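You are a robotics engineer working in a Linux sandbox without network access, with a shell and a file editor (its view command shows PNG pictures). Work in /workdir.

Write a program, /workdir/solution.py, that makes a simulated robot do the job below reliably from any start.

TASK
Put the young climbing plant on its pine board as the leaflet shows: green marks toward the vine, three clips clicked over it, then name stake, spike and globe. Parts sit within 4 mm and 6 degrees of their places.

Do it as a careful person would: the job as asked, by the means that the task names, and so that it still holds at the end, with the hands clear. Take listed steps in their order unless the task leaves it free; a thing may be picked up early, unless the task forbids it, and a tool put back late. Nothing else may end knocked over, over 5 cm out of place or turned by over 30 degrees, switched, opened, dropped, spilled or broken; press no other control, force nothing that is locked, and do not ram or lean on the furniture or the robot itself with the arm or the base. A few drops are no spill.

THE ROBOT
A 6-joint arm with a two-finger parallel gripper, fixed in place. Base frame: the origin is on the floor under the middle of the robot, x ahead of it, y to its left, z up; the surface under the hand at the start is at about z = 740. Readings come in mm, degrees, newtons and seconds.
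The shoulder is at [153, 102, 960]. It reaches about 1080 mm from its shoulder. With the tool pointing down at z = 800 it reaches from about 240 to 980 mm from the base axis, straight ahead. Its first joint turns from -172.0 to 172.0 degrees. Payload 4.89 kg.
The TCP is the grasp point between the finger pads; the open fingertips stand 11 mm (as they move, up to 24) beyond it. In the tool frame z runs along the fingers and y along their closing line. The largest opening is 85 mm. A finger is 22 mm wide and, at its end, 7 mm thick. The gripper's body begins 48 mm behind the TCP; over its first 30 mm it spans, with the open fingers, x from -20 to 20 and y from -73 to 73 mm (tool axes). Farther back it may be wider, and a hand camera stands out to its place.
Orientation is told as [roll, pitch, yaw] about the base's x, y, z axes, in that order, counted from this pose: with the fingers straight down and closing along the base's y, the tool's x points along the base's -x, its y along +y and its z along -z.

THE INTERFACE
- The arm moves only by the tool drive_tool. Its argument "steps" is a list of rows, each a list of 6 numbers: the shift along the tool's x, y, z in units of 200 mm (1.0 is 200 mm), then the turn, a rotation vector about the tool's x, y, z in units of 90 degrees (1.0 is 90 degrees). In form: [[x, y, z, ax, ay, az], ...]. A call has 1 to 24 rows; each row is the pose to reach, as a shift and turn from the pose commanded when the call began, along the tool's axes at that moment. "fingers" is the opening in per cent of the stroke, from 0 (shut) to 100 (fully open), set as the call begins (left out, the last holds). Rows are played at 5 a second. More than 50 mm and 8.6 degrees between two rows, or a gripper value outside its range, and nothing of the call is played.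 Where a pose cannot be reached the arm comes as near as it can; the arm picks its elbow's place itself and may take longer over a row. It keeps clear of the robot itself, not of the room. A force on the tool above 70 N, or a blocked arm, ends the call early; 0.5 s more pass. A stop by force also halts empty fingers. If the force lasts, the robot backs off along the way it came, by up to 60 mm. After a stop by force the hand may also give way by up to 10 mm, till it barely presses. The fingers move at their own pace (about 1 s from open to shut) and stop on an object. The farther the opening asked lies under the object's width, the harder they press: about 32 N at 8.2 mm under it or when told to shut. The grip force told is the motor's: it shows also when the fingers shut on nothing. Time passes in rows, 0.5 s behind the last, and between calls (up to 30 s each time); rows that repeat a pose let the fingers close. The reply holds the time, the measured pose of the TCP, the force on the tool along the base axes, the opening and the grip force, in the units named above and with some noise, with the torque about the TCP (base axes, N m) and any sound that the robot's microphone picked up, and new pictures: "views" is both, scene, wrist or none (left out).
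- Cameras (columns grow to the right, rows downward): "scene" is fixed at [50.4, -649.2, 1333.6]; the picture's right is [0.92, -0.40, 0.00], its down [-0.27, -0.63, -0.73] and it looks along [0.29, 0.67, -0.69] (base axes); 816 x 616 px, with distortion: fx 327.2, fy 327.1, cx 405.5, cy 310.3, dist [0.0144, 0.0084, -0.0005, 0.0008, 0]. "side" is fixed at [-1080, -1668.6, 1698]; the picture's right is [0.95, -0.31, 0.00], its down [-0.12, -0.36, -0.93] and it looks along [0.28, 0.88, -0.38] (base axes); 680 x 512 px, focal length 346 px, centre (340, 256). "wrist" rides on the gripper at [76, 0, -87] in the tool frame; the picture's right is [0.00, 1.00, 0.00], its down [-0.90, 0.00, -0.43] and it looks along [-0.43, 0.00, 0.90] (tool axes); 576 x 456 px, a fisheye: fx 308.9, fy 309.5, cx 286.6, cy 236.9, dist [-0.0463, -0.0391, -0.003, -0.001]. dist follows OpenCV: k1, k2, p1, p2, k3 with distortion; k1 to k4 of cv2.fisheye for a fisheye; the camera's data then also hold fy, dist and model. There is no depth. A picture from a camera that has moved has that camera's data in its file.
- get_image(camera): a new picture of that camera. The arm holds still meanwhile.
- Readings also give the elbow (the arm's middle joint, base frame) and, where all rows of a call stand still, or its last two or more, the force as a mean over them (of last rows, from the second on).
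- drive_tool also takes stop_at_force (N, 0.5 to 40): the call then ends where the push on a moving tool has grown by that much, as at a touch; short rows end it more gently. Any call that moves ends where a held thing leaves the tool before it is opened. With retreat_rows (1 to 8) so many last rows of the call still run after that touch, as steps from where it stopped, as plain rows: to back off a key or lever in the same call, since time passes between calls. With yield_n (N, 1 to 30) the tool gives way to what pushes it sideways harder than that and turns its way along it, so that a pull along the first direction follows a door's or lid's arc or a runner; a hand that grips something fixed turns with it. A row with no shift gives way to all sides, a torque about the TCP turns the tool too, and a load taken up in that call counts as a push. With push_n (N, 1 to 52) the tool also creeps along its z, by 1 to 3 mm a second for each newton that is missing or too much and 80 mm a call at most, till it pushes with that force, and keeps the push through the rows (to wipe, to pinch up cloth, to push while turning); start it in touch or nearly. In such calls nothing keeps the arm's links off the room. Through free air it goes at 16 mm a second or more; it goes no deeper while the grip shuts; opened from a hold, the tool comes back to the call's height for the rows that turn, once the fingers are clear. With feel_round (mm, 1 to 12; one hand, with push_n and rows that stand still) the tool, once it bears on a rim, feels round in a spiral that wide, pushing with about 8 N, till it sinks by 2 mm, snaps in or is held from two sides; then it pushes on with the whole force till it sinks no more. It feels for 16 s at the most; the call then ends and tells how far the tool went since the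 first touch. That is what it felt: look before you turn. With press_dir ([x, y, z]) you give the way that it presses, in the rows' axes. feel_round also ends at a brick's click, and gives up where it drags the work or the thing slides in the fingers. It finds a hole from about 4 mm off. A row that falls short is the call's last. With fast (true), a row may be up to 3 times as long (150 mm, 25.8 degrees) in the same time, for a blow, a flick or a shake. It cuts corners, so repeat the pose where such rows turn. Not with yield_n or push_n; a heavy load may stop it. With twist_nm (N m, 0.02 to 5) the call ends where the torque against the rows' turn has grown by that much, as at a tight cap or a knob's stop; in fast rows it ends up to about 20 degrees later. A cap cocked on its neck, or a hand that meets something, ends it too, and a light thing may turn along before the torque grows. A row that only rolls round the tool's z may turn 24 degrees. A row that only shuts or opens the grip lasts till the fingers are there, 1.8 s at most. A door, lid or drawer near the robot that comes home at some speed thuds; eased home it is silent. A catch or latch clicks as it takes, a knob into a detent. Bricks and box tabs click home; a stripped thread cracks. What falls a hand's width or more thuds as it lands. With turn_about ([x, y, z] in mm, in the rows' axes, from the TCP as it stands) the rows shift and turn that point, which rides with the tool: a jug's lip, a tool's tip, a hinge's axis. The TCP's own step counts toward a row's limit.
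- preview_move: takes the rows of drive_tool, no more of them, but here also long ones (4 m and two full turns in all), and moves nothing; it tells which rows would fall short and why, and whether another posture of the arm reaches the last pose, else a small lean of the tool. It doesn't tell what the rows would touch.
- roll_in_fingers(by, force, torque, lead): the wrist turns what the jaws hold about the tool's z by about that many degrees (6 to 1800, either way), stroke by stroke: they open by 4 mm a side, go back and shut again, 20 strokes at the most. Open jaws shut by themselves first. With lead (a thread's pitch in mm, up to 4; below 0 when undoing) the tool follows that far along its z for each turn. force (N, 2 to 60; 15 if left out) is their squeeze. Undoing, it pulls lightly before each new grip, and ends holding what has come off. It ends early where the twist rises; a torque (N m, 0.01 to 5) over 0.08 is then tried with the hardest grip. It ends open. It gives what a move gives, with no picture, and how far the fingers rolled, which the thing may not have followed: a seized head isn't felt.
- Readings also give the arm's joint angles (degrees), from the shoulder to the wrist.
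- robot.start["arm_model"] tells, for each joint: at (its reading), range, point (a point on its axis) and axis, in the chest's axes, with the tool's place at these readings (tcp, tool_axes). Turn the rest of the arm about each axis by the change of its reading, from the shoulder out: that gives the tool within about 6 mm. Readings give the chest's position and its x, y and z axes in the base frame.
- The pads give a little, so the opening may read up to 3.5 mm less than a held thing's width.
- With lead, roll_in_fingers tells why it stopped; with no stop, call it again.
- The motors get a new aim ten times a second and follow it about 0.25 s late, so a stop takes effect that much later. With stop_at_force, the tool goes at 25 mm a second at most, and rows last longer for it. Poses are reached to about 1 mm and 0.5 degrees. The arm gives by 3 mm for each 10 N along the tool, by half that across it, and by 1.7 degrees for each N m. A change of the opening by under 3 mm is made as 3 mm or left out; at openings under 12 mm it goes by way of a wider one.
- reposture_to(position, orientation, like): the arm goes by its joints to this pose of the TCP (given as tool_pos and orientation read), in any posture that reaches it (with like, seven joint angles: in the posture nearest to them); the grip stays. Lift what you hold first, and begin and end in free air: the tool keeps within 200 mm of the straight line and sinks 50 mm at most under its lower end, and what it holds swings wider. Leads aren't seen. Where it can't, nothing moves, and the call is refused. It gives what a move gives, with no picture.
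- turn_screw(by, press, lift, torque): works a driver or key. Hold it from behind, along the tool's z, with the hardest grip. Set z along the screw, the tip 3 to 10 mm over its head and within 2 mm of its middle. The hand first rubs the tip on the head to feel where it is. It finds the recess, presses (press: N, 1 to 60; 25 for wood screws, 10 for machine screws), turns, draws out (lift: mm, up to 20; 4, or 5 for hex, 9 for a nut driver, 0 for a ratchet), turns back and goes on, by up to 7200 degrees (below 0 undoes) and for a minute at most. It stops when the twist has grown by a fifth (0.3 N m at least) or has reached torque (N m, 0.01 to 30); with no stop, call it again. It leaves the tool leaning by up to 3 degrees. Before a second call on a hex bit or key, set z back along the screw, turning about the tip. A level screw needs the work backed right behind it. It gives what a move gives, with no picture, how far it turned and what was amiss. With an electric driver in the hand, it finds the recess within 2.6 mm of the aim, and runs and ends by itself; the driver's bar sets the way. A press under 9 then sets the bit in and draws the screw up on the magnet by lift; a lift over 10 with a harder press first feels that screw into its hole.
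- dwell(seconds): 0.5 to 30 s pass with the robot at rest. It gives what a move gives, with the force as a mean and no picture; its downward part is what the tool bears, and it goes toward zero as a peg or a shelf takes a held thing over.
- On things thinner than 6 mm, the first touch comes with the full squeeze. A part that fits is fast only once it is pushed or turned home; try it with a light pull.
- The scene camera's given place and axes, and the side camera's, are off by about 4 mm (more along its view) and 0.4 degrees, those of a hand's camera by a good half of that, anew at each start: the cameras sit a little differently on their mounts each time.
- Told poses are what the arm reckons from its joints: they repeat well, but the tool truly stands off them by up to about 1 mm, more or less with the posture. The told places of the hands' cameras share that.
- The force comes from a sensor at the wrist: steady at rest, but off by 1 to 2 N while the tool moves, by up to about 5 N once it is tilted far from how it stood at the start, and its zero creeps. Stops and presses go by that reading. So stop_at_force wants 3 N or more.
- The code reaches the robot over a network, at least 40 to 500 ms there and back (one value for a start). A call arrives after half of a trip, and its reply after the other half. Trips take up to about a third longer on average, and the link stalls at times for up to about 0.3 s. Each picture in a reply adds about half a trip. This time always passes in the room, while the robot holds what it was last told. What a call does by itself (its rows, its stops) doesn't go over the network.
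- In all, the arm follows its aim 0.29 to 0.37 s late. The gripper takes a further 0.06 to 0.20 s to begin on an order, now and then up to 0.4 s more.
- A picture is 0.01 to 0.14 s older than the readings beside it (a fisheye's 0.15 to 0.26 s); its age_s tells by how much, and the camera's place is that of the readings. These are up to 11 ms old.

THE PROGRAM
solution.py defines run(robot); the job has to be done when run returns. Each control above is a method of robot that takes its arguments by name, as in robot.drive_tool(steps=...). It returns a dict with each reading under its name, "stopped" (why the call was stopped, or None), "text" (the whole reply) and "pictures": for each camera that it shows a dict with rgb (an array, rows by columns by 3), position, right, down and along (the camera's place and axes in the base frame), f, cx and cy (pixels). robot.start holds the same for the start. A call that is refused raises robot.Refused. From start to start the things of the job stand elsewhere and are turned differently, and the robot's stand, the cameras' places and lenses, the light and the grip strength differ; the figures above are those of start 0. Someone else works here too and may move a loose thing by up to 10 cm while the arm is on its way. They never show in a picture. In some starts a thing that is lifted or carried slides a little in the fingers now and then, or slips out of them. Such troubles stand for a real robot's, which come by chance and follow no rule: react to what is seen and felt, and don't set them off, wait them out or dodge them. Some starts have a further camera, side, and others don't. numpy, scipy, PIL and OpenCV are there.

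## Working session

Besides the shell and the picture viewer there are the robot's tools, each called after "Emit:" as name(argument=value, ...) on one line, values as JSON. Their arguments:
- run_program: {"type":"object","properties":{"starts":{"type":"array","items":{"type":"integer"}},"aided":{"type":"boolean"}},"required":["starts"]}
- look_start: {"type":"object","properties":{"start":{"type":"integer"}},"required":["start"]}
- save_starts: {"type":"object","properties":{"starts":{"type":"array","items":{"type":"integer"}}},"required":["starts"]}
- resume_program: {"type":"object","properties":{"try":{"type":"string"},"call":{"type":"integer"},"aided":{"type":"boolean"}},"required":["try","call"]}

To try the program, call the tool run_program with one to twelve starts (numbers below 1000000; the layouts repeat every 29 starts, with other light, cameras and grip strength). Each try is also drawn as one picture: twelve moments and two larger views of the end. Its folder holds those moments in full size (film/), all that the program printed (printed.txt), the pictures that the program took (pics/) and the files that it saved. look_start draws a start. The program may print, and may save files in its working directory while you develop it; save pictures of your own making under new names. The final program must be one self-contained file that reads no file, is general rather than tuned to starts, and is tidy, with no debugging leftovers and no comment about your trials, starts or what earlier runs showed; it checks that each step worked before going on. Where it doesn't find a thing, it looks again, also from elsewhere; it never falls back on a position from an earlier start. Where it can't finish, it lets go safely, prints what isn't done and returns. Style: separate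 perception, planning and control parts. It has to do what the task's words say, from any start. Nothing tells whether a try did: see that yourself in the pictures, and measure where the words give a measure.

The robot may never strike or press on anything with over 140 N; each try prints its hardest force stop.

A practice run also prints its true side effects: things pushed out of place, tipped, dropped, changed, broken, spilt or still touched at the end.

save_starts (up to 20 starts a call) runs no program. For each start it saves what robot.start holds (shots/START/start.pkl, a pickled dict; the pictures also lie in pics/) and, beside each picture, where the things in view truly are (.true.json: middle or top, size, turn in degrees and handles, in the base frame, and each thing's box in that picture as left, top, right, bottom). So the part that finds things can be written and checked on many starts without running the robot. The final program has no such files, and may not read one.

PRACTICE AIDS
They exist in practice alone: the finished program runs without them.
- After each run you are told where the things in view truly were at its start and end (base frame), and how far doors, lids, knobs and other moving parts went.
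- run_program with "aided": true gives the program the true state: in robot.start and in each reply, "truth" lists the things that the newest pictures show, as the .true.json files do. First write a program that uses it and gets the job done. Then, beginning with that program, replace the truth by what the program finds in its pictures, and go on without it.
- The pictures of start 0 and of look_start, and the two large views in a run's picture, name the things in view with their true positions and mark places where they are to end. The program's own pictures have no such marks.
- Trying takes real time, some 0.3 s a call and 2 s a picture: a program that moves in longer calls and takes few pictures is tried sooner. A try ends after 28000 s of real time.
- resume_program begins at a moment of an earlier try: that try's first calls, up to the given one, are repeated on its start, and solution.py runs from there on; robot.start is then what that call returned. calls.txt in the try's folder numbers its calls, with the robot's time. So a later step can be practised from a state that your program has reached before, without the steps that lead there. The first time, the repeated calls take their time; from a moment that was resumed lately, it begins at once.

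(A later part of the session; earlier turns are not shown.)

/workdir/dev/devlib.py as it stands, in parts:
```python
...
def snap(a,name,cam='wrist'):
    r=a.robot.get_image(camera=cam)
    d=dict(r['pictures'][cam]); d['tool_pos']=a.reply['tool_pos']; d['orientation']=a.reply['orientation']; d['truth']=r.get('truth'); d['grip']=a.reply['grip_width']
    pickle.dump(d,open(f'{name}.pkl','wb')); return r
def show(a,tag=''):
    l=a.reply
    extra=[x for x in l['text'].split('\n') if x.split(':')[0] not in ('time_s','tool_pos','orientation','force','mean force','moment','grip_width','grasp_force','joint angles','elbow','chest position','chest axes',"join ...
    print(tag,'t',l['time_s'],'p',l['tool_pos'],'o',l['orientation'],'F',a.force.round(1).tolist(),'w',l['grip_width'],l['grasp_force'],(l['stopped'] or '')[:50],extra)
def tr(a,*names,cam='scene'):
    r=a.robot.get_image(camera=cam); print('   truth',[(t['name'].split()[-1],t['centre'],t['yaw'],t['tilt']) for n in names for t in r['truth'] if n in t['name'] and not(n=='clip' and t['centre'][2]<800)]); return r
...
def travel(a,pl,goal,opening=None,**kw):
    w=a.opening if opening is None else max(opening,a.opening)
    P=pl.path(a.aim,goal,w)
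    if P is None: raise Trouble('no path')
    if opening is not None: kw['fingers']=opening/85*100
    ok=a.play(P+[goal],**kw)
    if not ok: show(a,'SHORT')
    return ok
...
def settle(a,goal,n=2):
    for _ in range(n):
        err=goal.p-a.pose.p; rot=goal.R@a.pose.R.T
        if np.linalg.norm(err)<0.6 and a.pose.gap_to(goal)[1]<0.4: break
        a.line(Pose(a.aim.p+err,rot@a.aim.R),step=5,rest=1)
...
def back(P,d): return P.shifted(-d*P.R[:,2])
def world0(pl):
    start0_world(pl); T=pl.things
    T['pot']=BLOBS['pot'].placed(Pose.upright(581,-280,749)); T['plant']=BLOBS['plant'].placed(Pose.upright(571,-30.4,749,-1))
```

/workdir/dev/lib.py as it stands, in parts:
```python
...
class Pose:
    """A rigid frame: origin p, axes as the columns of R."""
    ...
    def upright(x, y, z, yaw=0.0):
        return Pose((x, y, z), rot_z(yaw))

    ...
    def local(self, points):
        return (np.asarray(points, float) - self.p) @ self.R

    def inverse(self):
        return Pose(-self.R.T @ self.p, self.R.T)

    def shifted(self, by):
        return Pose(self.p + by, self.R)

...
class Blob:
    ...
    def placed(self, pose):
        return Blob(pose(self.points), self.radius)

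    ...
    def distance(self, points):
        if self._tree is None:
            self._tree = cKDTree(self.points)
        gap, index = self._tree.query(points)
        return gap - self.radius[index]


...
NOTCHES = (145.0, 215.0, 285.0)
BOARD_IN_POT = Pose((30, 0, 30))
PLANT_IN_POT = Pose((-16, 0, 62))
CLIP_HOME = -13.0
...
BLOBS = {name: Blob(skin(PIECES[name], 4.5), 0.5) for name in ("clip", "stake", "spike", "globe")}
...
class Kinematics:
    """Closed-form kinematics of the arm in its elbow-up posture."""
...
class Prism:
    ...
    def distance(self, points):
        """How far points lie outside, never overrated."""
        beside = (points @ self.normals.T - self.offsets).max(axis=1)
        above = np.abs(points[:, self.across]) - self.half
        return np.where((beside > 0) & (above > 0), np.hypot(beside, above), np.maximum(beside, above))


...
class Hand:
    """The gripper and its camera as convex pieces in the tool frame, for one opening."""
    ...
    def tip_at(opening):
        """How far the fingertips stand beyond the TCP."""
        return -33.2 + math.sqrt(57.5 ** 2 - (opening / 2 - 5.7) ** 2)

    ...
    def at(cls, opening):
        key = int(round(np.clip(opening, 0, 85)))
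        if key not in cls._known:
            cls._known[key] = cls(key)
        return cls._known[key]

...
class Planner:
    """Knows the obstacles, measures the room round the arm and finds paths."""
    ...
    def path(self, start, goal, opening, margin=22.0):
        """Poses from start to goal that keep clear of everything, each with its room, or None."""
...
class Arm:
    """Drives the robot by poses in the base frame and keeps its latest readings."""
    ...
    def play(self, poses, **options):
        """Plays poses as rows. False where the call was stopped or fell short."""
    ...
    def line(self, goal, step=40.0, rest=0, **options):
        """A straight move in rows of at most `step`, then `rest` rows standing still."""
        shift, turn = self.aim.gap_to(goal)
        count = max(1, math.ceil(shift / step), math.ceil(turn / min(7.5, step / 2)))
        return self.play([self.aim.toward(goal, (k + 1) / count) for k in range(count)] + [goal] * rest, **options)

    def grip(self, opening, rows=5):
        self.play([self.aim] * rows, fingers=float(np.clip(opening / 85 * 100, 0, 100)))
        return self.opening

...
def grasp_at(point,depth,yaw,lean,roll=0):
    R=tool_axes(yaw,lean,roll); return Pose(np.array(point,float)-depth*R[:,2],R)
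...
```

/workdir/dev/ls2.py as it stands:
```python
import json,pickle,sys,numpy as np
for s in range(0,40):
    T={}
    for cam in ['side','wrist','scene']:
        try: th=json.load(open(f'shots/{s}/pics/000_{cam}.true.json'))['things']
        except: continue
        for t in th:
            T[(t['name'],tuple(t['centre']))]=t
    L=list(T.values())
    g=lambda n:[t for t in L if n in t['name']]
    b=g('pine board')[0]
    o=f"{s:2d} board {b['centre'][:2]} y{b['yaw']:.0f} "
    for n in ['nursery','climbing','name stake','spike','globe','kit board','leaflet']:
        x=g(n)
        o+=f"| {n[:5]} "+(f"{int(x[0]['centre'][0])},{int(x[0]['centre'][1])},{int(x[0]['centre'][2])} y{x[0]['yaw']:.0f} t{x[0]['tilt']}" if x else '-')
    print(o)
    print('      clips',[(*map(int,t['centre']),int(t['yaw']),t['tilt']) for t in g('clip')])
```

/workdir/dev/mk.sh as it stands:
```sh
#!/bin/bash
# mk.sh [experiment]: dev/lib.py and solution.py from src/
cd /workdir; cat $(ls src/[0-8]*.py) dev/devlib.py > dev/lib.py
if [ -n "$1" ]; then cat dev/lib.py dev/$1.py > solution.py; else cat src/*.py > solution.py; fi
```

```bash
cd /workdir && cat dev/cam0.py dev/cal1.py dev/m.py && cat shots/0/pics/000_scene.true.json | head -c 4000; python3 dev/ls2.py | head -70
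```

```text
import numpy as np, cv2, pickle
from scipy.spatial.transform import Rotation as Rot
class Cam:
    def __init__(s,d,mount=None):
        s.d=d; s.rgb=d['rgb']; s.p=np.array(d['position'],float); R=np.array([d['right'],d['down'],d['along']],float).T
        u,_,vt=np.linalg.svd(R); s.R=u@vt
        if mount is not None:
            s.p=s.p+s.R@mount[:3]; s.R=s.R@Rot.from_rotvec(np.radians(mount[3:])).as_matrix()
        s.f=np.array([d['f'],d.get('fy',d['f'])]); s.c=np.array([d['cx'],d['cy']]); s.k=np.array(d.get('dist',[0]*5),float); s.fish=d.get('model')=='fisheye'
    def proj(s,P):
        P=np.asarray(P,float); q=(P-s.p)@s.R
        if s.fish:
            r=np.hypot(q[...,0],q[...,1])+1e-9; t=np.arctan2(r,q[...,2]); t2=t*t; k=s.k
            td=t*(1+t2*(k[0]+t2*(k[1]+t2*(k[2]+t2*k[3]))))
            return q[...,:2]*(td/r)[...,None]*s.f+s.c
        x=q[...,0]/q[...,2]; y=q[...,1]/q[...,2]; r2=x*x+y*y; k=s.k; g=1+r2*(k[0]+r2*(k[1]+r2*k[4]))
        return np.stack([x*g+2*k[2]*x*y+k[3]*(r2+2*x*x),y*g+k[2]*(r2+2*y*y)+2*k[3]*x*y],-1)*s.f+s.c
    def ray(s,uv):
        m=(np.asarray(uv,float)-s.c)/s.f; td=np.linalg.norm(m,axis=-1)+1e-9; t=td.copy(); k=s.k
        for _ in range(12):
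            t2=t*t; t=td/(1+t2*(k[0]+t2*(k[1]+t2*(k[2]+t2*k[3]))))
        q=np.concatenate([m*(np.sin(t)/td)[...,None],np.cos(t)[...,None]],-1)
        return q@s.R.T
    def hit(s,uv,z):
        r=s.ray(uv); return s.p+r*((z-s.p[2])/r[...,2])[...,None]
    def ortho(s,o,ex,ey,half,res):
        a=np.arange(-half[0],half[0]+1e-6,res); b=np.arange(-half[1],half[1]+1e-6,res)
        P=np.array(o,float)+a[None,:,None]*np.array(ex,float)+b[:,None,None]*np.array(ey,float)
        uv=s.proj(P).astype(np.float32)
        return cv2.remap(s.rgb,uv[...,0],uv[...,1],cv2.INTER_CUBIC)
def load(f,mount=None): return Cam(pickle.load(open(f,'rb')),mount)
def grid(im,half,res,step=10):
    im=np.ascontiguousarray(im[:,:,::-1]).copy(); ov=im.copy()
    for a in range(-int(half[0]//step)*step,int(half[0])+1,step):
        x=int(round((a+half[0])/res)); cv2.line(ov,(x,0),(x,im.shape[0]),(255,255,0),1); cv2.putText(im,str(a),(x+2,12),0,0.38,(0,255,255),1); cv2.putText(ov,str(a),(x+2,12),0,0.38,(0,255,255),1)
    for b in range(-int(half[1]//step)*step,int(half[1])+1,step):
        y=int(round((b+half[1])/res)); cv2.line(ov,(0,y),(im.shape[1],y),(255,255,0),1); cv2.putText(im,str(b),(2,y-2),0,0.38,(0,255,255),1); cv2.putText(ov,str(b),(2,y-2),0,0.38,(0,255,255),1)
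    return cv2.addWeighted(im,0.7,ov,0.3,0)
import sys; sys.path.insert(0,'dev')
from cam0 import *
from scipy.optimize import least_squares
D=sys.argv[1]
cams=[load(f'{D}/pot{k}.pkl') for k in range(9)]
o=np.array([581,-280,861.]); res=0.4; H=(80,80)
ort=[cv2.cvtColor(c.ortho(o,[1,0,0],[0,1,0],H,res),cv2.COLOR_RGB2GRAY) for c in cams]
m=np.zeros_like(ort[0]); cv2.circle(m,(200,200),int(64/res),255,-1)
pts=cv2.goodFeaturesToTrack(ort[0],150,0.05,10,mask=m)
def w(p): return o+np.c_[p*res-80,np.zeros(len(p))]
obs=[]
for i,c in enumerate(cams):
    q,st,err=cv2.calcOpticalFlowPyrLK(ort[0],ort[i],pts,None,winSize=(21,21),maxLevel=3)
    b,st2,_=cv2.calcOpticalFlowPyrLK(ort[i],ort[0],q,None,winSize=(21,21),maxLevel=3)
    ok=(st[:,0]>0)&(np.linalg.norm(b-pts,axis=2)[:,0]<0.7)
    print(i,ok.sum(),np.median(q-pts,axis=0)*res)
    obs.append((ok,c.proj(w(q[:,0]))))
def solve(mount):
    cs=[Cam(c.d,mount) for c in cams]
    A=np.zeros((len(pts),3,3)); b=np.zeros((len(pts),3))
    for c,(ok,uv) in zip(cs,obs):
        r=c.ray(uv); M=(np.eye(3)-r[:,:,None]*r[:,None,:])*ok[:,None,None]; A+=M; b+=M@c.p
    X=np.linalg.solve(A+1e-9*np.eye(3),b[...,None])[...,0]
    good=sum(ok.astype(int) for ok,_ in obs)>=7
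    return X[good],[ (c.proj(X)-uv)[ok&good] for c,(ok,uv) in zip(cs,obs)]
f=lambda m: np.r_[np.concatenate(solve(m)[1]).ravel(), m[:3]/2.5*1,m[3:]/0.25*1]
r=least_squares(f,np.zeros(6),loss='soft_l1',f_scale=0.5,diff_step=None,x_scale=1)
print(r.x); X,e=solve(r.x); print('z',np.percentile(X[:,2],[5,25,50,75,95]))
for k in e: print(k.mean(0).round(2),k.std(0).round(2))
np.save('dev/mount0.npy',r.x)
cs=[Cam(c.d,r.x) for c in cams]
from scipy.spatial.transform import Rotation as Rot
f=np.array([np.cos(np.radians(-1)),np.sin(np.radians(-1)),0]); l=np.cross([0,0,1],f)
for z in (857,859):
  im=np.hstack([grid(cs[i].ortho([581,-280,z],-l,-f,(80,80),0.2),(80,80),0.2) for i in (0,6)])
  cv2.imwrite(f'v/p{z}.png',im)
import sys,pickle,cv2,numpy as np
# m.py out cols scale files...
out,cols,sc=sys.argv[1],int(sys.argv[2]),float(sys.argv[3])
ims=[]
for f in sys.argv[4:]:
    crop=None
    if '@' in f: f,c=f.split('@'); crop=list(map(int,c.split(',')))
    im=pickle.load(open(f,'rb'))['rgb'][:,:,::-1] if f.endswith('pkl') else cv2.imread(f)
    if crop: im=im[crop[1]:crop[3],crop[0]:crop[2]]
    im=cv2.resize(np.ascontiguousarray(im),None,fx=sc,fy=sc,interpolation=cv2.INTER_CUBIC if sc>1 else cv2.INTER_AREA)
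    cv2.putText(im,f.split('/')[-1][:24],(4,14),0,0.45,(255,255,0),1)
    ims.append(im)
h=max(i.shape[0] for i in ims); w=max(i.shape[1] for i in ims)
ims=[cv2.copyMakeBorder(i,0,h-i.shape[0],0,w-i.shape[1],0) for i in ims]
while len(ims)%cols: ims.append(np.zeros_like(ims[0]))
cv2.imwrite(out,np.vstack([np.hstack(ims[i:i+cols]) for i in range(0,len(ims),cols)]))
{"time_s": 0.0, "things": [{"name": "filled nursery pot", "centre": [581.0, -280.0, 811.0], "size": [154.0, 154.0, 125.0], "yaw": -91.0, "tilt": 0, "foot_top_z": [749.0, 874.0], "box": [518, 268, 601, 347]}, {"name": "notched pine board", "centre": [431.0, -66.0, 767.0], "size": [30.0, 400.0, 12.0], "yaw": -1.0, "tilt": 0, "foot_top_z": [761.0, 773.0], "box": [414, 247, 491, 341]}, {"name": "young climbing plant", "centre": [580.0, -30.0, 918.0], "size": [256.0, 68.0, 338.0], "yaw": -91.0, "tilt": 0, "foot_top_z": [749.0, 1087.0], "box": [473, 141, 543, 273]}, {"name": "white name stake", "centre": [435.0, -627.0, 797.0], "size": [46.0, 2.0, 88.0], "yaw": -91.0, "tilt": 3, "foot_top_z": [753.0, 841.0], "box": [624, 464, 666, 505]}, {"name": "clay watering spike", "centre": [668.0, -480.0, 788.0], "size": [30.0, 29.0, 78.0], "yaw": 149.0, "tilt": 0, "foot_top_z": [749.0, 827.0], "box": [641, 351, 674, 382]}, {"name": "blue watering globe", "centre": [529.0, -553.0, 797.0], "size": [48.0, 48.0, 96.0], "yaw": -31.0, "tilt": 0, "foot_top_z": [749.0, 845.0], "box": [621, 402, 664, 441]}, {"name": "green vine clip", "centre": [478.0, -397.0, 756.0], "size": [33.0, 14.0, 42.0], "yaw": -158.0, "tilt": 90, "foot_top_z": [749.0, 763.0], "box": [532, 369, 558, 390]}, {"name": "green vine clip", "centre": [482.0, -483.0, 756.0], "size": [33.0, 14.0, 42.0], "yaw": -44.0, "tilt": 90, "foot_top_z": [749.0, 763.0], "box": [566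, 399, 587, 424]}, {"name": "green vine clip", "centre": [366.0, -449.0, 754.0], "size": [33.0, 14.0, 42.0], "yaw": -92.0, "tilt": 112, "foot_top_z": [740.0, 769.0], "box": [503, 405, 531, 429]}, {"name": "staking kit board", "centre": [536.0, -279.0, 761.0], "size": [840.0, 320.0, 43.0], "yaw": -91.0, "tilt": 0, "foot_top_z": [740.0, 783.0], "box": [402, 233, 785, 585]}, {"name": "staking leaflet", "centre": [905.0, -414.0, 873.0], "size": [420.0, 193.0, 265.0], "yaw": -104.0, "tilt": 0, "foot_top_z": [740.0, 1005.0], "box": [600, 181, 835, 416]}]} 0 board [431.0, -66.0] y-1 | nurse 581,-280,811 y-91 t0| climb 580,-30,918 y-91 t0| name  435,-627,797 y-91 t3| spike 668,-480,788 y149 t0| globe 529,-553,797 y-31 t0| kit b 536,-279,761 y-91 t0| leafl 905,-414,873 y-104 t0
      clips [(478, -397, 756, -158, 90), (482, -483, 756, -44, 90), (366, -449, 754, -92, 112)]
 1 board [480.0, 125.0] y44 | nurse 784,34,811 y38 t0| climb 559,256,918 y-46 t0| name  883,-265,797 y-46 t3| spike 833,-85,788 y-22 t0| globe 978,-77,797 y-19 t0| kit b 705,50,761 y-46 t0| leafl -
      clips [(619, -83, 756, -108, 90), (889, -312, 756, 103, 90), (879, -123, 756, -48, 90)]
 2 board [433.0, 13.0] y45 | nurse 774,-78,811 y-164 t0| climb 510,146,918 y-45 t0| name  838,-373,797 y-45 t3| spike 585,-175,788 y84 t0| globe 896,-190,797 y61 t0| kit b 658,-59,761 y-45 t0| leafl -
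      clips [(790, -277, 756, 67, 90), (814, -414, 756, 107, 90), (734, -355, 756, 28, 90)]
 3 board [494.0, -23.0] y43 | nurse 750,-71,811 y-47 t0| climb 575,107,918 y-47 t0| name  889,-421,797 y-47 t3| spike 724,-247,788 y-77 t0| globe 1012,-259,797 y-60 t0| kit b -| leafl -
      clips [(834, -290, 756, 177, 90), (826, -434, 756, 152, 90), (857, -125, 756, 171, 90)]
 4 board [469.0, 30.0] y47 | nurse 750,17,811 y151 t0| climb 540,166,918 y-43 t0| name  893,-336,797 y-43 t3| spike 558,-117,788 y123 t0| globe 977,-239,797 y144 t0| kit b 698,-32,761 y-43 t0| leafl -
      clips [(954, -84, 756, -118, 90), (802, -313, 756, 47, 90), (847, -379, 756, 159, 90)]
 5 board [438.0, 14.0] y45 | nurse 697,-25,811 y-45 t0| climb 515,147,918 y-45 t0| name  847,-369,797 y-45 t3| spike 799,-98,788 y156 t0| globe 977,-310,797 y99 t0| kit b -| leafl -
      clips [(698, -287, 756, -72, 90), (532, 8, 756, -76, 90), (724, -360, 752, 45, 90)]
 6 board [489.0, 28.0] y45 | nurse 764,0,811 y-60 t0| climb 566,160,918 y-45 t0| name  896,-358,797 y-45 t3| spike 831,-245,788 y-160 t0| globe 991,-139,797 y-108 t0| kit b -| leafl -
      clips [(531, 92, 756, 109, 90), (786, -165, 756, 110, 90), (889, -62, 756, -165, 90)]
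 7 board [578.0, 91.0] y0 | nurse 740,-162,811 y-19 t0| climb 727,130,918 y-90 t0| name  593,-470,797 y-90 t3| spike 579,-165,788 y159 t0| globe 688,-514,797 y46 t0| kit b 687,-120,761 y-90 t0| leafl -
      clips [(599, -530, 756, 22, 90), (621, -386, 756, -77, 90), (579, -336, 756, -170, 90)]
 8 board [453.0, -15.0] y47 | nurse 743,-45,811 y160 t0| climb 526,120,918 y-43 t0| name  873,-387,797 y-43 t3| spike 794,-213,788 y-76 t0| globe 1008,-301,797 y-63 t0| kit b -| leafl -
      clips [(474, -91, 756, 98, 90), (800, -298, 756, 79, 90), (871, -120, 756, 96, 90)]
 9 board [581.0, 494.0] y0 | nurse 754,244,811 y166 t0| climb 729,535,918 y-90 t0| name  603,-66,797 y-90 t3| spike 537,235,788 y13 t0| globe 730,-80,797 y98 t0| kit b 693,284,761 y-90 t0| leafl -
      clips [(624, 425, 756, -48, 90), (534, 362, 756, 156, 90), (579, -136, 756, -165, 90)]
10 board [445.0, -4.0] y47 | nurse 704,-36,811 y-43 t0| climb 517,131,918 y-43 t0| name  864,-375,797 y-43 t3| spike 938,-128,788 y87 t0| globe 984,-197,797 y-164 t0| kit b 673,-68,761 y-43 t0| leafl -
      clips [(812, -226, 756, 56, 90), (786, -163, 756, -81, 90), (779, -399, 754, 106, 77)]
11 board [503.0, 8.0] y46 | nurse 798,-22,811 y10 t0| climb 578,142,918 y-44 t0| name  917,-370,797 y-44 t3| spike 915,-223,788 y64 t0| globe 954,-334,797 y133 t0| kit b 730,-60,761 y-44 t0| leafl -
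      clips [(842, -376, 756, 63, 90), (699, -231, 756, -71, 90), (886, -298, 756, -25, 90)]
12 board [420.0, 50.0] y0 | nurse 599,-198,811 y-55 t0| climb 568,90,918 y-90 t0| name  438,-510,797 y-90 t3| spike 436,-454,788 y-10 t0| globe 550,-545,797 y-175 t0| kit b -| leafl -
      clips [(674, -406, 756, -89, 90), (525, -381, 756, 20, 90), (447, -590, 753, 104, 86)]
13 board [510.0, -57.0] y44 | nurse 807,-131,811 y140 t0| climb 587,76,918 y-46 t0| name  914,-444,797 y-46 t3| spike 875,-405,788 y-24 t0| globe 1058,-270,797 y97 t0| kit b -| leafl -
      clips [(766, 4, 756, 77, 90), (852, -302, 756, 123, 90), (790, -305, 756, -72, 90)]
14 board [420.0, -50.0] y0 | nurse 575,-260,811 y-90 t0| climb 568,-10,918 y-90 t0| name  438,-610,797 y-90 t3| spike 450,-717,754 y-176 t89| globe 569,-598,797 y139 t0| kit b 530,-260,761 y-90 t0| leafl -
      clips [(478, -409, 756, -13, 90), (513, -499, 756, 96, 90), (396, -441, 756, 164, 90)]
15 board [403.0, 49.0] y45 | nurse 674,45,811 y-149 t0| climb 479,182,918 y-45 t0| name  812,-334,797 y-45 t3| spike 798,-78,788 y-110 t0| globe 847,-246,797 y-129 t0| kit b 629,-21,761 y-45 t0| leafl -
      clips [(753, -385, 754, 151, 75), (764, -229, 756, 124, 90), (877, -68, 756, 87, 90)]
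16 board [330.0, 250.0] y47 | nurse 611,248,811 y168 t0| climb 401,386,918 y-43 t0| name  755,-116,797 y-43 t3| spike 659,37,788 y-104 t0| globe 836,-8,797 y152 t0| kit b 559,189,761 y-43 t0| leafl -
      clips [(738, 34, 756, 60, 90), (544, 47, 756, -53, 90), (626, -64, 756, -61, 90)]
17 board [197.0, 533.0] y47 | nurse 456,501,811 y-43 t0| climb 270,668,918 y-43 t0| name  617,161,797 y-43 t3| spike 590,411,788 y123 t0| globe 723,190,797 y47 t0| kit b 425,468,761 y-43 t0| leafl -
      clips [(267, 539, 756, -121, 90), (308, 532, 756, 44, 90), (594, 76, 753, 138, 72)]
18 board [320.0, -350.0] y0 | nurse 510,-614,811 y9 t0| climb 468,-310,918 y-90 t0| name  338,-910,797 y-90 t3| spike 430,-761,788 y-34 t0| globe 534,-828,797 y-37 t0| kit b -| leafl -
      clips [(385, -438, 756, -89, 90), (278, -685, 756, 112, 90), (377, -708, 756, 142, 90)]
19 board [446.0, 9.0] y44 | nurse 774,-58,811 y-149 t0| climb 524,141,918 y-46 t0| name  851,-379,797 y-46 t3| spike 777,-235,788 y-34 t0| globe 966,-230,797 y145 t0| kit b -| leafl -
      clips [(837, -470, 754, -117, 94), (695, -205, 756, 21, 90), (617, -206, 756, 85, 90)]
20 board [509.0, -57.0] y45 | nurse 767,-95,811 y-45 t0| climb 586,76,918 y-45 t0| name  918,-440,797 y-45 t3| spike 663,-238,788 y-90 t0| globe 985,-275,797 y-91 t0| kit b 735,-127,761 y-45 t0| leafl -
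      clips [(814, -246, 756, -68, 90), (830, -182, 756, -64, 90), (810, -378, 756, 106, 90)]
21 board [570.0, -45.0] y45 | nurse 828,-85,811 y-45 t0| climb 647,88,918 y-45 t0| name  977,-430,797 y-45 t3| spike 919,-228,788 y32 t0| globe 1004,-341,797 y119 t0| kit b 796,-117,761 y-45 t0| leafl -
      clips [(956, -123, 756, -144, 90), (932, -457, 756, -17, 90), (845, -243, 756, 144, 90)]
22 board [420.0, 142.0] y1 | nurse 600,-106,811 y32 t0| climb 568,184,918 y-89 t0| name  448,-418,797 y-89 t3| spike 562,-284,788 y-175 t0| globe 605,-417,797 y-125 t0| kit b -| leafl -
      clips [(666, -308, 756, -126, 90), (414, -161, 756, 98, 90), (478, -377, 756, -64, 90)]
23 board [474.0, 49.0] y45 | nurse 732,11,811 y-45 t0| climb 550,182,918 y-45 t0| name  882,-334,797 y-45 t3| spike 804,-83,788 y-58 t0| globe 1016,-268,797 y-52 t0| kit b -| leafl -
      clips [(831, -234, 756, -68, 90), (630, -123, 756, -66, 90), (801, -316, 756, -116, 90)]
24 board [433.0, -6.0] y47 | nurse 714,-43,811 y140 t0| climb 506,129,918 y-43 t0| name  852,-378,797 y-43 t3| spike 782,-402,788 y-88 t0| globe 862,-225,797 y-31 t0| kit b -| leafl -
      clips [(803, -141, 756, 19, 90), (876, -433, 756, 174, 90), (648, -268, 756, -67, 90)]
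25 board [459.0, 8.0] y44 | nurse 746,-59,811 y-17 t0| climb 538,139,918 y-46 t0| name  859,-384,797 y-46 t3| spike 595,-185,788 y149 t0| globe 971,-240,797 y-70 t0| kit b 683,-67,761 y-46 t0| leafl -
      clips [(638, -230, 756, 37, 90), (864, -453, 756, -126, 90), (930, -177, 756, 92, 90)]
26 board [415.0, 42.0] y2 | nurse 583,-202,811 y138 t0| climb 561,87,918 y-88 t0| name  452,-517,797 y-88 t3| spike 572,-397,788 y4 t0| globe 527,-568,797 y133 t0| kit b 532,-164,761 y-88 t0| leafl -
      clips [(446, -422, 756, -81, 90), (490, -368, 756, 27, 90), (407, -547, 756, -168, 90)]
27 board [496.0, 23.0] y45 | nurse 760,1,811 y-127 t0| climb 572,157,918 y-45 t0| name  907,-358,797 y-45 t3| spike 908,-110,788 y-72 t0| globe 897,-227,797 y168 t0| kit b 723,-46,761 y-45 t0| leafl -
      clips [(793, -256, 756, -103, 90), (601, -155, 755, -72, 111), (794, -156, 756, -48, 90)]
28 board [332.0, 262.0] y45 | nurse 595,246,811 y28 t0| climb 409,395,918 y-45 t0| name  741,-122,797 y-45 t3| spike 671,-4,788 y36 t0| globe 862,-11,797 y81 t0| kit b -| leafl -
      clips [(794, -136, 756, -164, 90), (752, 120, 756, -105, 90), (624, 79, 756, 57, 90)]
29 board [431.0, -67.0] y-1 | nurse 581,-280,811 y-91 t0| climb 580,-30,918 y-91 t0| name  435,-627,797 y-91 t3| spike 668,-481,788 y149 t0| globe 529,-553,797 y-31 t0| kit b -| leafl -
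      clips [(478, -397, 756, -158, 90), (482, -484, 756, -44, 90), (366, -450, 754, -92, 112)]
30 board [480.0, 125.0] y44 | nurse 784,34,811 y38 t0| climb 559,256,918 y-46 t0| name  883,-265,797 y-46 t3| spike 833,-85,788 y-22 t0| globe 978,-77,797 y-19 t0| kit b -| leafl -
      clips [(619, -83, 756, -108, 90), (889, -312, 756, 103, 90), (879, -123, 756, -48, 90)]
31 board [433.0, 13.0] y45 | nurse 774,-78,811 y-164 t0| climb 510,146,918 y-45 t0| name  838,-373,797 y-45 t3| spike 585,-175,788 y84 t0| globe 896,-190,797 y61 t0| kit b 658,-59,761 y-45 t0| leafl -
      clips [(790, -277, 756, 67, 90), (814, -414, 756, 107, 90), (734, -355, 756, 28, 90)]
32 board [494.0, -23.0] y43 | nurse 750,-71,811 y-47 t0| climb 575,107,918 y-47 t0| name  889,-421,797 y-47 t3| spike 724,-247,788 y-77 t0| globe 1012,-259,797 y-60 t0| kit b -| leafl -
      clips [(834, -290, 756, 177, 90), (826, -434, 756, 152, 90), (857, -125, 756, 171, 90)]
33 board [469.0, 30.0] y47 | nurse 750,17,811 y151 t0| climb 540,166,918 y-43 t0| name  893,-336,797 y-43 t3| spike 558,-117,788 y123 t0| globe 977,-239,797 y144 t0| kit b 698,-32,761 y-43 t0| leafl -
      clips [(954, -84, 756, -118, 90), (802, -313, 756, 47, 90), (847, -379, 756, 159, 90)]
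34 board [438.0, 14.0] y45 | nurse 697,-25,811 y-45 t0| climb 515,147,918 y-45 t0| name  847,-369,797 y-45 t3| spike 799,-98,788 y156 t0| globe 977,-310,797 y99 t0| kit b -| leafl -
      clips [(698, -287, 756, -72, 90), (532, 8, 756, -76, 90), (724, -360, 752, 45, 90)]
```

View /workdir/start0/pics/000_scene.png

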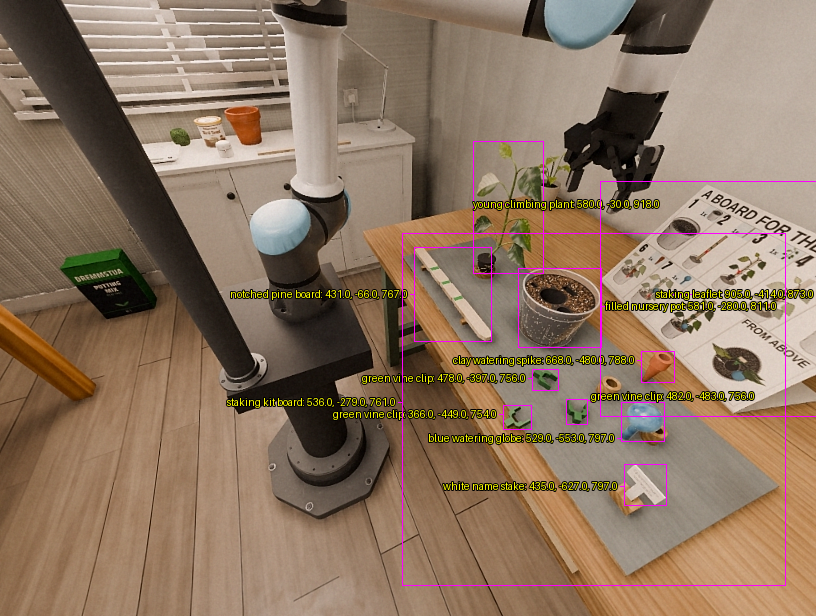

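View /workdir/start0/pics/000_wrist.png

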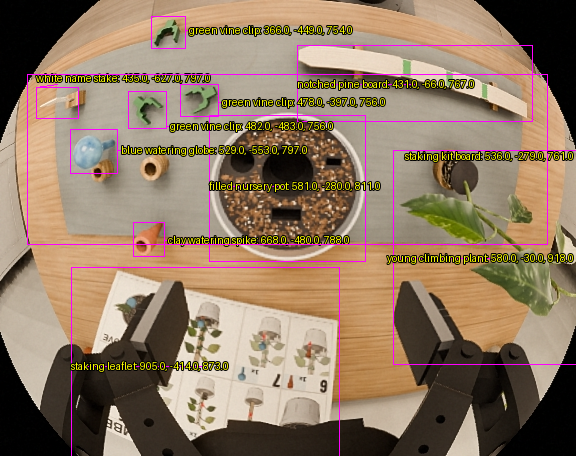

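```bash
cd /workdir && dev/mk.sh && cat > dev/g3.py <<'EOF'
import sys; sys.path.insert(0,'dev')
from lib import *
import itertools
T={'pot':BLOBS['pot'],'board':BLOBS['board'].placed(BOARD_IN_POT),'plant':BLOBS['plant'].placed(PLANT_IN_POT)}
for k,n in enumerate(NOTCHES): T[f'clip{k}']=BLOBS['clip'].placed(BOARD_IN_POT@Pose((CLIP_HOME,0,n)))
def room(P,w,T=T):
    h=Hand.at(w); best=(99,'')
    for n,t in T.items():
        loc=P.local(t.points); near=np.linalg.norm(loc-(15,0,-70),axis=1)<150
        if near.any():
            d=(h.distance(loc[near])-t.radius[near]).min()
            best=min(best,(round(float(d),1),n))
    return best
def tipgrasp(point,over,w,yaw,lean,roll=0): return grasp_at(point,Hand.tip_at(w)-over,yaw,lean,roll)
if __name__=='__main__':
  print('stake edge')
  S=Pose((-30,47,68))
  for lean in (0,20,30,45,60,75,90):
    g=tipgrasp((0,0,78),10,46,0,lean)
    print(lean,[room((S@g).shifted(Z*h),w) for h,w in ((0,54),(20,46),(46,46))])
  print('stake face')
  for lean in (0,20,30,45,60,75,90):
   for y in (0,12):
    g=tipgrasp((0,y,78),10,2,-90,lean)
    print(lean,y,[room((S@g).shifted(Z*h),w) for h,w in ((0,12),(20,2),(46,2))])
  print('spike')
  S=Pose((-29,-47,54.5)); out=[]
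  for az,lean,z in itertools.product(range(-30,91,10),(0,15,30,45,60,75),(70,74)):
    g=tipgrasp((0,0,z),10,30,az,lean)
    r=[room((S@g).shifted(Z*h),w) for h,w in ((0,40),(20,30),(40,30),(60,30))]
    out.append((min(r),az,lean,z,r))
  for o in sorted(out,reverse=True)[:15]: print(o)
  print('globe')
  S=Pose((-29,-47,83)); out=[]
  for az,lean,roll in itertools.product(range(-30,91,10),(0,15,30,45,60,75,90),(-30,0,30)):
    g=tipgrasp((0,0,72),10,48,az,lean,roll)
    r=[room((S@g).shifted(Z*h),w) for h,w in ((0,58),(20,48),(40,48),(56,48))]
    out.append((min(r),az,lean,roll,r))
  for o in sorted(out,reverse=True)[:25]: print(o)
  for h in (0,20,40,56): print(h,(T['plant'].distance(BLOBS['globe'].placed(S.shifted(Z*h)).points)).min())
EOF
python3 dev/g3.py
```

```text
stake edge
0 [(-21.5, 'plant'), (-18.4, 'plant'), (-14.0, 'plant')]
20 [(-3.3, 'plant'), (-5.6, 'plant'), (6.8, 'plant')]
30 [(6.4, 'plant'), (6.8, 'plant'), (16.0, 'clip0')]
45 [(5.1, 'plant'), (11.2, 'plant'), (17.2, 'clip0')]
60 [(5.7, 'plant'), (12.1, 'plant'), (18.5, 'clip0')]
75 [(8.0, 'plant'), (11.6, 'plant'), (18.6, 'clip0')]
90 [(1.5, 'pot'), (9.2, 'plant'), (17.5, 'clip0')]
stake face
0 0 [(-21.5, 'plant'), (-17.0, 'plant'), (-16.8, 'plant')]
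0 12 [(-25.7, 'plant'), (-17.0, 'plant'), (-15.9, 'plant')]
20 0 [(-20.9, 'plant'), (-16.1, 'plant'), (-12.7, 'plant')]
20 12 [(-16.9, 'plant'), (-18.0, 'plant'), (-8.7, 'plant')]
30 0 [(-17.3, 'plant'), (-15.5, 'plant'), (-10.8, 'plant')]
30 12 [(-12.5, 'plant'), (-18.1, 'plant'), (-8.9, 'plant')]
45 0 [(-8.5, 'plant'), (-9.3, 'plant'), (-9.8, 'plant')]
45 12 [(-6.9, 'plant'), (-10.0, 'plant'), (-9.3, 'plant')]
60 0 [(-7.8, 'plant'), (-5.9, 'plant'), (-9.4, 'plant')]
60 12 [(-6.9, 'plant'), (-1.6, 'plant'), (-2.8, 'plant')]
75 0 [(-9.5, 'plant'), (-6.3, 'plant'), (0.8, 'plant')]
75 12 [(-7.6, 'plant'), (-5.0, 'plant'), (5.6, 'plant')]
90 0 [(-10.2, 'plant'), (-6.5, 'plant'), (-5.8, 'plant')]
90 12 [(-10.7, 'plant'), (-6.6, 'plant'), (-0.9, 'plant')]
spike
((-1.8, 'pot'), -30, 75, 74, [(-1.8, 'pot'), (10.4, 'pot'), (17.9, 'clip0'), (18.5, 'clip0')])
((-1.8, 'pot'), -30, 60, 74, [(-1.8, 'pot'), (9.2, 'pot'), (16.3, 'clip0'), (18.5, 'clip0')])
((-1.8, 'pot'), -30, 60, 70, [(-1.8, 'pot'), (5.4, 'pot'), (15.5, 'clip0'), (18.5, 'clip0')])
((-1.8, 'pot'), -30, 45, 74, [(-1.8, 'pot'), (8.7, 'pot'), (14.9, 'clip0'), (18.5, 'clip0')])
((-1.8, 'pot'), -30, 45, 70, [(-1.8, 'pot'), (4.7, 'pot'), (13.5, 'clip0'), (18.5, 'clip0')])
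((-1.8, 'pot'), -30, 30, 74, [(-1.8, 'pot'), (6.8, 'clip0'), (13.7, 'clip0'), (9.7, 'clip1')])
((-1.8, 'pot'), -30, 30, 70, [(-1.8, 'pot'), (5.5, 'pot'), (12.1, 'clip0'), (10.3, 'clip1')])
((-2.4, 'pot'), -20, 75, 74, [(-2.4, 'pot'), (10.3, 'pot'), (17.6, 'clip0'), (17.6, 'plant')])
((-2.4, 'pot'), -20, 60, 74, [(-2.4, 'pot'), (9.0, 'pot'), (17.6, 'clip0'), (18.7, 'clip0')])
((-2.4, 'pot'), -20, 45, 74, [(-2.4, 'pot'), (9.0, 'pot'), (17.1, 'clip0'), (18.6, 'clip0')])
((-2.4, 'pot'), -20, 30, 74, [(-2.4, 'pot'), (9.4, 'pot'), (15.0, 'clip0'), (17.3, 'plant')])
((-2.8, 'pot'), -20, 60, 70, [(-2.8, 'pot'), (5.1, 'pot'), (17.6, 'clip0'), (17.6, 'clip0')])
((-2.8, 'pot'), -20, 45, 70, [(-2.8, 'pot'), (5.2, 'pot'), (16.5, 'clip0'), (17.6, 'clip0')])
((-2.8, 'pot'), -20, 30, 70, [(-2.8, 'pot'), (5.4, 'pot'), (13.7, 'clip0'), (17.6, 'clip0')])
((-3.0, 'clip0'), -30, 15, 74, [(-3.0, 'clip0'), (3.7, 'clip0'), (-0.7, 'clip1'), (-2.0, 'plant')])
globe
((8.3, 'clip0'), -20, 90, 0, [(8.3, 'clip0'), (10.6, 'clip0'), (10.8, 'clip0'), (10.8, 'plant')])
((7.7, 'pot'), 10, 45, 30, [(7.7, 'pot'), (14.2, 'clip0'), (20.4, 'plant'), (9.4, 'plant')])
((7.7, 'pot'), 0, 45, 30, [(7.7, 'pot'), (12.5, 'clip0'), (16.5, 'clip0'), (12.4, 'plant')])
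((7.6, 'plant'), -10, 90, 0, [(10.5, 'pot'), (14.0, 'clip0'), (9.9, 'plant'), (7.6, 'plant')])
((7.1, 'plant'), 20, 30, 30, [(9.4, 'clip0'), (11.5, 'clip0'), (13.3, 'plant'), (7.1, 'plant')])
((6.9, 'clip0'), -20, 75, 0, [(6.9, 'clip0'), (9.2, 'clip0'), (12.6, 'clip0'), (9.4, 'plant')])
((6.5, 'plant'), 20, 45, 30, [(7.6, 'pot'), (14.5, 'clip0'), (15.9, 'plant'), (6.5, 'plant')])
((6.4, 'plant'), -10, 75, 0, [(10.7, 'clip0'), (12.5, 'clip0'), (9.7, 'plant'), (6.4, 'plant')])
((6.1, 'clip0'), 0, 30, 30, [(6.1, 'clip0'), (9.6, 'clip0'), (7.9, 'clip1'), (8.0, 'clip1')])
((6.0, 'clip0'), -10, 45, 30, [(6.0, 'clip0'), (9.5, 'clip0'), (13.2, 'clip1'), (13.2, 'clip1')])
((5.9, 'clip0'), -20, 60, 0, [(5.9, 'clip0'), (8.6, 'clip0'), (14.0, 'clip0'), (7.8, 'plant')])
((5.9, 'clip0'), -20, 45, 0, [(5.9, 'clip0'), (8.6, 'clip0'), (14.8, 'clip0'), (7.6, 'plant')])
((5.8, 'plant'), -30, 60, -30, [(14.0, 'plant'), (9.9, 'clip0'), (5.8, 'plant'), (9.0, 'plant')])
((5.8, 'clip0'), 10, 30, 30, [(5.8, 'clip0'), (10.5, 'clip0'), (13.1, 'clip1'), (10.7, 'plant')])
((5.2, 'clip0'), -20, 45, 30, [(5.2, 'clip0'), (8.4, 'clip0'), (9.2, 'clip1'), (9.8, 'clip1')])
((5.1, 'pot'), -10, 60, 30, [(5.1, 'pot'), (11.3, 'clip0'), (17.4, 'clip0'), (11.9, 'plant')])
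((5.0, 'plant'), -10, 30, 0, [(9.3, 'clip0'), (9.7, 'clip0'), (11.6, 'plant'), (5.0, 'plant')])
((4.9, 'clip0'), -30, 90, 0, [(4.9, 'clip0'), (9.5, 'clip0'), (9.7, 'clip0'), (13.3, 'plant')])
((4.8, 'pot'), -20, 60, 30, [(4.8, 'pot'), (8.3, 'clip0'), (16.8, 'clip1'), (14.5, 'plant')])
((4.8, 'plant'), -30, 45, -30, [(16.8, 'plant'), (10.7, 'clip0'), (5.1, 'plant'), (4.8, 'plant')])
((4.8, 'clip0'), -30, 75, 0, [(4.8, 'clip0'), (9.5, 'clip0'), (9.6, 'clip0'), (11.9, 'plant')])
((4.6, 'clip0'), -30, 60, 0, [(4.6, 'clip0'), (9.5, 'clip0'), (10.0, 'clip0'), (11.4, 'clip1')])
((4.5, 'pot'), -30, 60, 30, [(4.5, 'pot'), (8.6, 'clip0'), (12.3, 'clip1'), (10.0, 'clip1')])
((4.4, 'pot'), 0, 60, 30, [(4.4, 'pot'), (14.5, 'clip0'), (19.5, 'clip0'), (9.5, 'plant')])
((4.3, 'pot'), -20, 90, 30, [(4.3, 'pot'), (10.6, 'clip0'), (19.3, 'plant'), (11.0, 'plant')])
0 7.997557728672497
20 12.045832236286536
40 7.836058261618862
56 1.8653020142314367
```

```bash
cd /workdir && cat >> dev/devlib.py <<'EOF'
def tipgrasp(point,over,w,yaw,lean,roll=0): return grasp_at(point,Hand.tip_at(w)-over,yaw,lean,roll)
EOF
cat > dev/e18.py <<'EOF'
POT=Pose.upright(581.8,-281.2,749,63)
def setup(robot):
    a=Arm(robot); pl=Planner(Kinematics(robot.start)); world0(pl); T=pl.things
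    T['pot']=BLOBS['pot'].placed(POT); T['board']=BLOBS['board'].placed(POT@BOARD_IN_POT); T['plant']=BLOBS['plant'].placed(POT@PLANT_IN_POT)
    for k,n in enumerate(NOTCHES): T[f'clip{k}']=BLOBS['clip'].placed(POT@BOARD_IN_POT@Pose((CLIP_HOME,0,n)))
    T['globe']=BLOBS['globe'].placed(Pose((529,-553,749))); T['spike']=BLOBS['spike'].placed(Pose((668,-480,749)))
    return a,pl
def run(robot):
    a,pl=setup(robot); T=pl.things
    S=Pose.upright(435,-627,753,-1); g=tipgrasp((0,0,77),11,46,0,45)
    travel(a,pl,back(S@g,70),62); a.play([a.aim]); snap(a,'s0'); a.line(back(S@g,20),rest=1); snap(a,'s1'); a.line(S@g,step=8,rest=1); 
    for c in (48,44,41): a.grip(c,5); show(a,f'cmd {c}')
    snap(a,'s2'); tr(a,'name')
    a.line(a.aim.shifted(Z*60),step=10); show(a); tr(a,'name'); del T['stake']; pl.load=BLOBS['stake'].placed(g.inverse())
    D=POT@Pose((-30,47,108.5))
    travel(a,pl,(D@g).shifted(D.R@(-35,0,28))); a.line((D@g).shifted(Z*25),rest=1); a.line((D@g).shifted(Z*6),rest=1); settle(a,a.aim); snap(a,'s3'); tr(a,'name')
    a.line((D@g).shifted(-Z*52),step=4,stop_at_force=4); show(a); snap(a,'s4'); tr(a,'name','nursery')
    a.grip(54); tr(a,'name'); a.line(back(a.aim,60),step=15); snap(a,'s5'); tr(a,'name','nursery','climb'); pl.load=None
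EOF
dev/mk.sh e18 && python3 dev/fake.py 0 2>&1 | tail -12
```

```text
cmd 48 t 13.0 p [427.5, -626.9, 837.5] o [0.0, -45.0, -1.0] F [0.0, 0.0, 0.0] w 48.0 0.1  ['']
cmd 44 t 14.8 p [427.5, -626.9, 837.5] o [0.0, -45.0, -1.0] F [0.0, 0.0, 0.0] w 44.00000000000001 0.1  ['']
cmd 41 t 16.6 p [427.5, -626.9, 837.5] o [0.0, -45.0, -1.0] F [0.0, 0.0, 0.0] w 41.0 0.1  ['']
   truth []
 t 18.6 p [427.5, -626.9, 897.5] o [0.0, -45.0, -1.0] F [0.0, 0.0, 0.0] w 41.0 0.1  ['']
   truth []
   truth []
 t 28.4 p [522.9, -293.3, 890.0] o [0.0, -45.0, 63.0] F [0.0, 0.0, 0.0] w 41.0 0.1  ['']
   truth []
   truth []
   truth []
end 32.0
```

Emit:
resume_program(try="runs/025_start0", call=204, aided=true)

```text
start 0: the program ran to its end; ended at 488 s after 28 calls; force stops 0; side effects: none; picture: runs/026_start0/film.png
truly, at the start (base frame, mm): filled nursery pot middle [581.0, -280.0, 811.0], turned -91.0 degrees; notched pine board middle [431.0, -66.0, 767.0], turned -1.0 degrees; young climbing plant middle [580.0, -30.0, 918.0], turned -91.0 degrees; white name stake middle [435.0, -627.0, 797.0], turned -91.0 degrees; clay watering spike middle [668.0, -480.0, 788.0], turned 149.0 degrees; blue watering globe middle [529.0, -553.0, 797.0], turned -31.0 degrees; green vine clip middle [478.0, -397.0, 756.0], turned -158.0 degrees; green vine clip middle [482.0, -483.0, 756.0], turned -44.0 degrees; green vine clip middle [366.0, -449.0, 754.0], turned -92.0 degrees; staking kit board middle [536.0, -279.0, 761.0], turned -91.0 degrees; staking leaflet middle [905.0, -414.0, 873.0], turned -104.0 degrees
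truly, at the end (base frame, mm): filled nursery pot middle [582.0, -280.0, 811.0], turned -27.0 degrees; notched pine board middle [595.0, -254.0, 979.0], turned -27.0 degrees; young climbing plant middle [580.0, -287.0, 980.0], turned -27.0 degrees; white name stake middle [526.0, -289.0, 868.0], turned -27.0 degrees; clay watering spike middle [669.0, -480.0, 788.0], turned 149.0 degrees; blue watering globe middle [530.0, -553.0, 797.0], turned -31.0 degrees; green vine clip middle [589.0, -265.0, 994.0], turned -27.0 degrees; green vine clip middle [589.0, -265.0, 924.0], turned -27.0 degrees; green vine clip middle [589.0, -265.0, 1064.0], turned -27.0 degrees; staking kit board middle [536.0, -279.0, 761.0], turned -91.0 degrees; staking leaflet middle [905.0, -414.0, 873.0], turned -104.0 degrees
truly, parts that move: mailer right front ear turns from 90 (shut) to 0 (open) degrees: -0 at the start, -0 to -0 on the way, -0 at the end; mailer front wall turns from 90 (shut) to 0 (open) degrees: 0 at the start, 0 to 0 on the way, 0 at the end; mailer right inner wall turns from 90 (shut) to 0 (open) degrees: 0 at the start, 0 to 0 on the way, 0 at the end; mailer right outer wall turns from 90 (shut) to 0 (open) degrees: -0 at the start, -0 to -0 on the way, -0 at the end
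cmd 48 t 464.9 p [427.9, -626.3, 836.5] o [0.2, -45.1, -1.4] F [-1.2, -3.8, -2.1] w 48.3 0.1  []
cmd 44 t 466.9 p [427.9, -626.3, 836.5] o [0.2, -45.1, -1.4] F [-1.2, -3.7, -1.9] w 46.0 4.3  []
cmd 41 t 468.9 p [427.9, -626.3, 836.6] o [0.2, -45.1, -1.4] F [-1.2, -3.7, -1.9] w 46.0 14.5  []
   truth [('stake', [434.0, -626.0, 797.0], -91.0, 7)]
 t 471.4 p [428.0, -626.0, 896.6] o [0.2, -45.1, -1.4] F [-0.3, -3.5, -2.5] w 46.0 14.3  []
   truth [('stake', [434.0, -626.0, 857.0], -91.0, 7)]
   truth [('stake', [526.0, -288.0, 908.0], -27.0, 7)]
 t 483.4 p [523.1, -293.5, 907.7] o [-0.2, -45.1, 63.2] F [-0.5, -4.2, -2.0] w 46.0 14.3 stopped in row 13: the force on the tool changed b []
   truth [('stake', [526.0, -289.0, 868.0], -27.0, 5), ('pot', [582.0, -280.0, 811.0], -27.0, 0)]
   truth [('stake', [526.0, -289.0, 868.0], -27.0, 6)]
   truth [('stake', [526.0, -289.0, 868.0], -27.0, 6), ('pot', [582.0, -280.0, 811.0], -27.0, 0), ('plant', [580.0, -287.0, 980.0], -27.0, 0)]
```

```bash
cd /workdir && python3 dev/m.py v/a.png 3 1 runs/026_start0/s{0,1,2,3,4,5}.pkl
```

```text
(no output)
```

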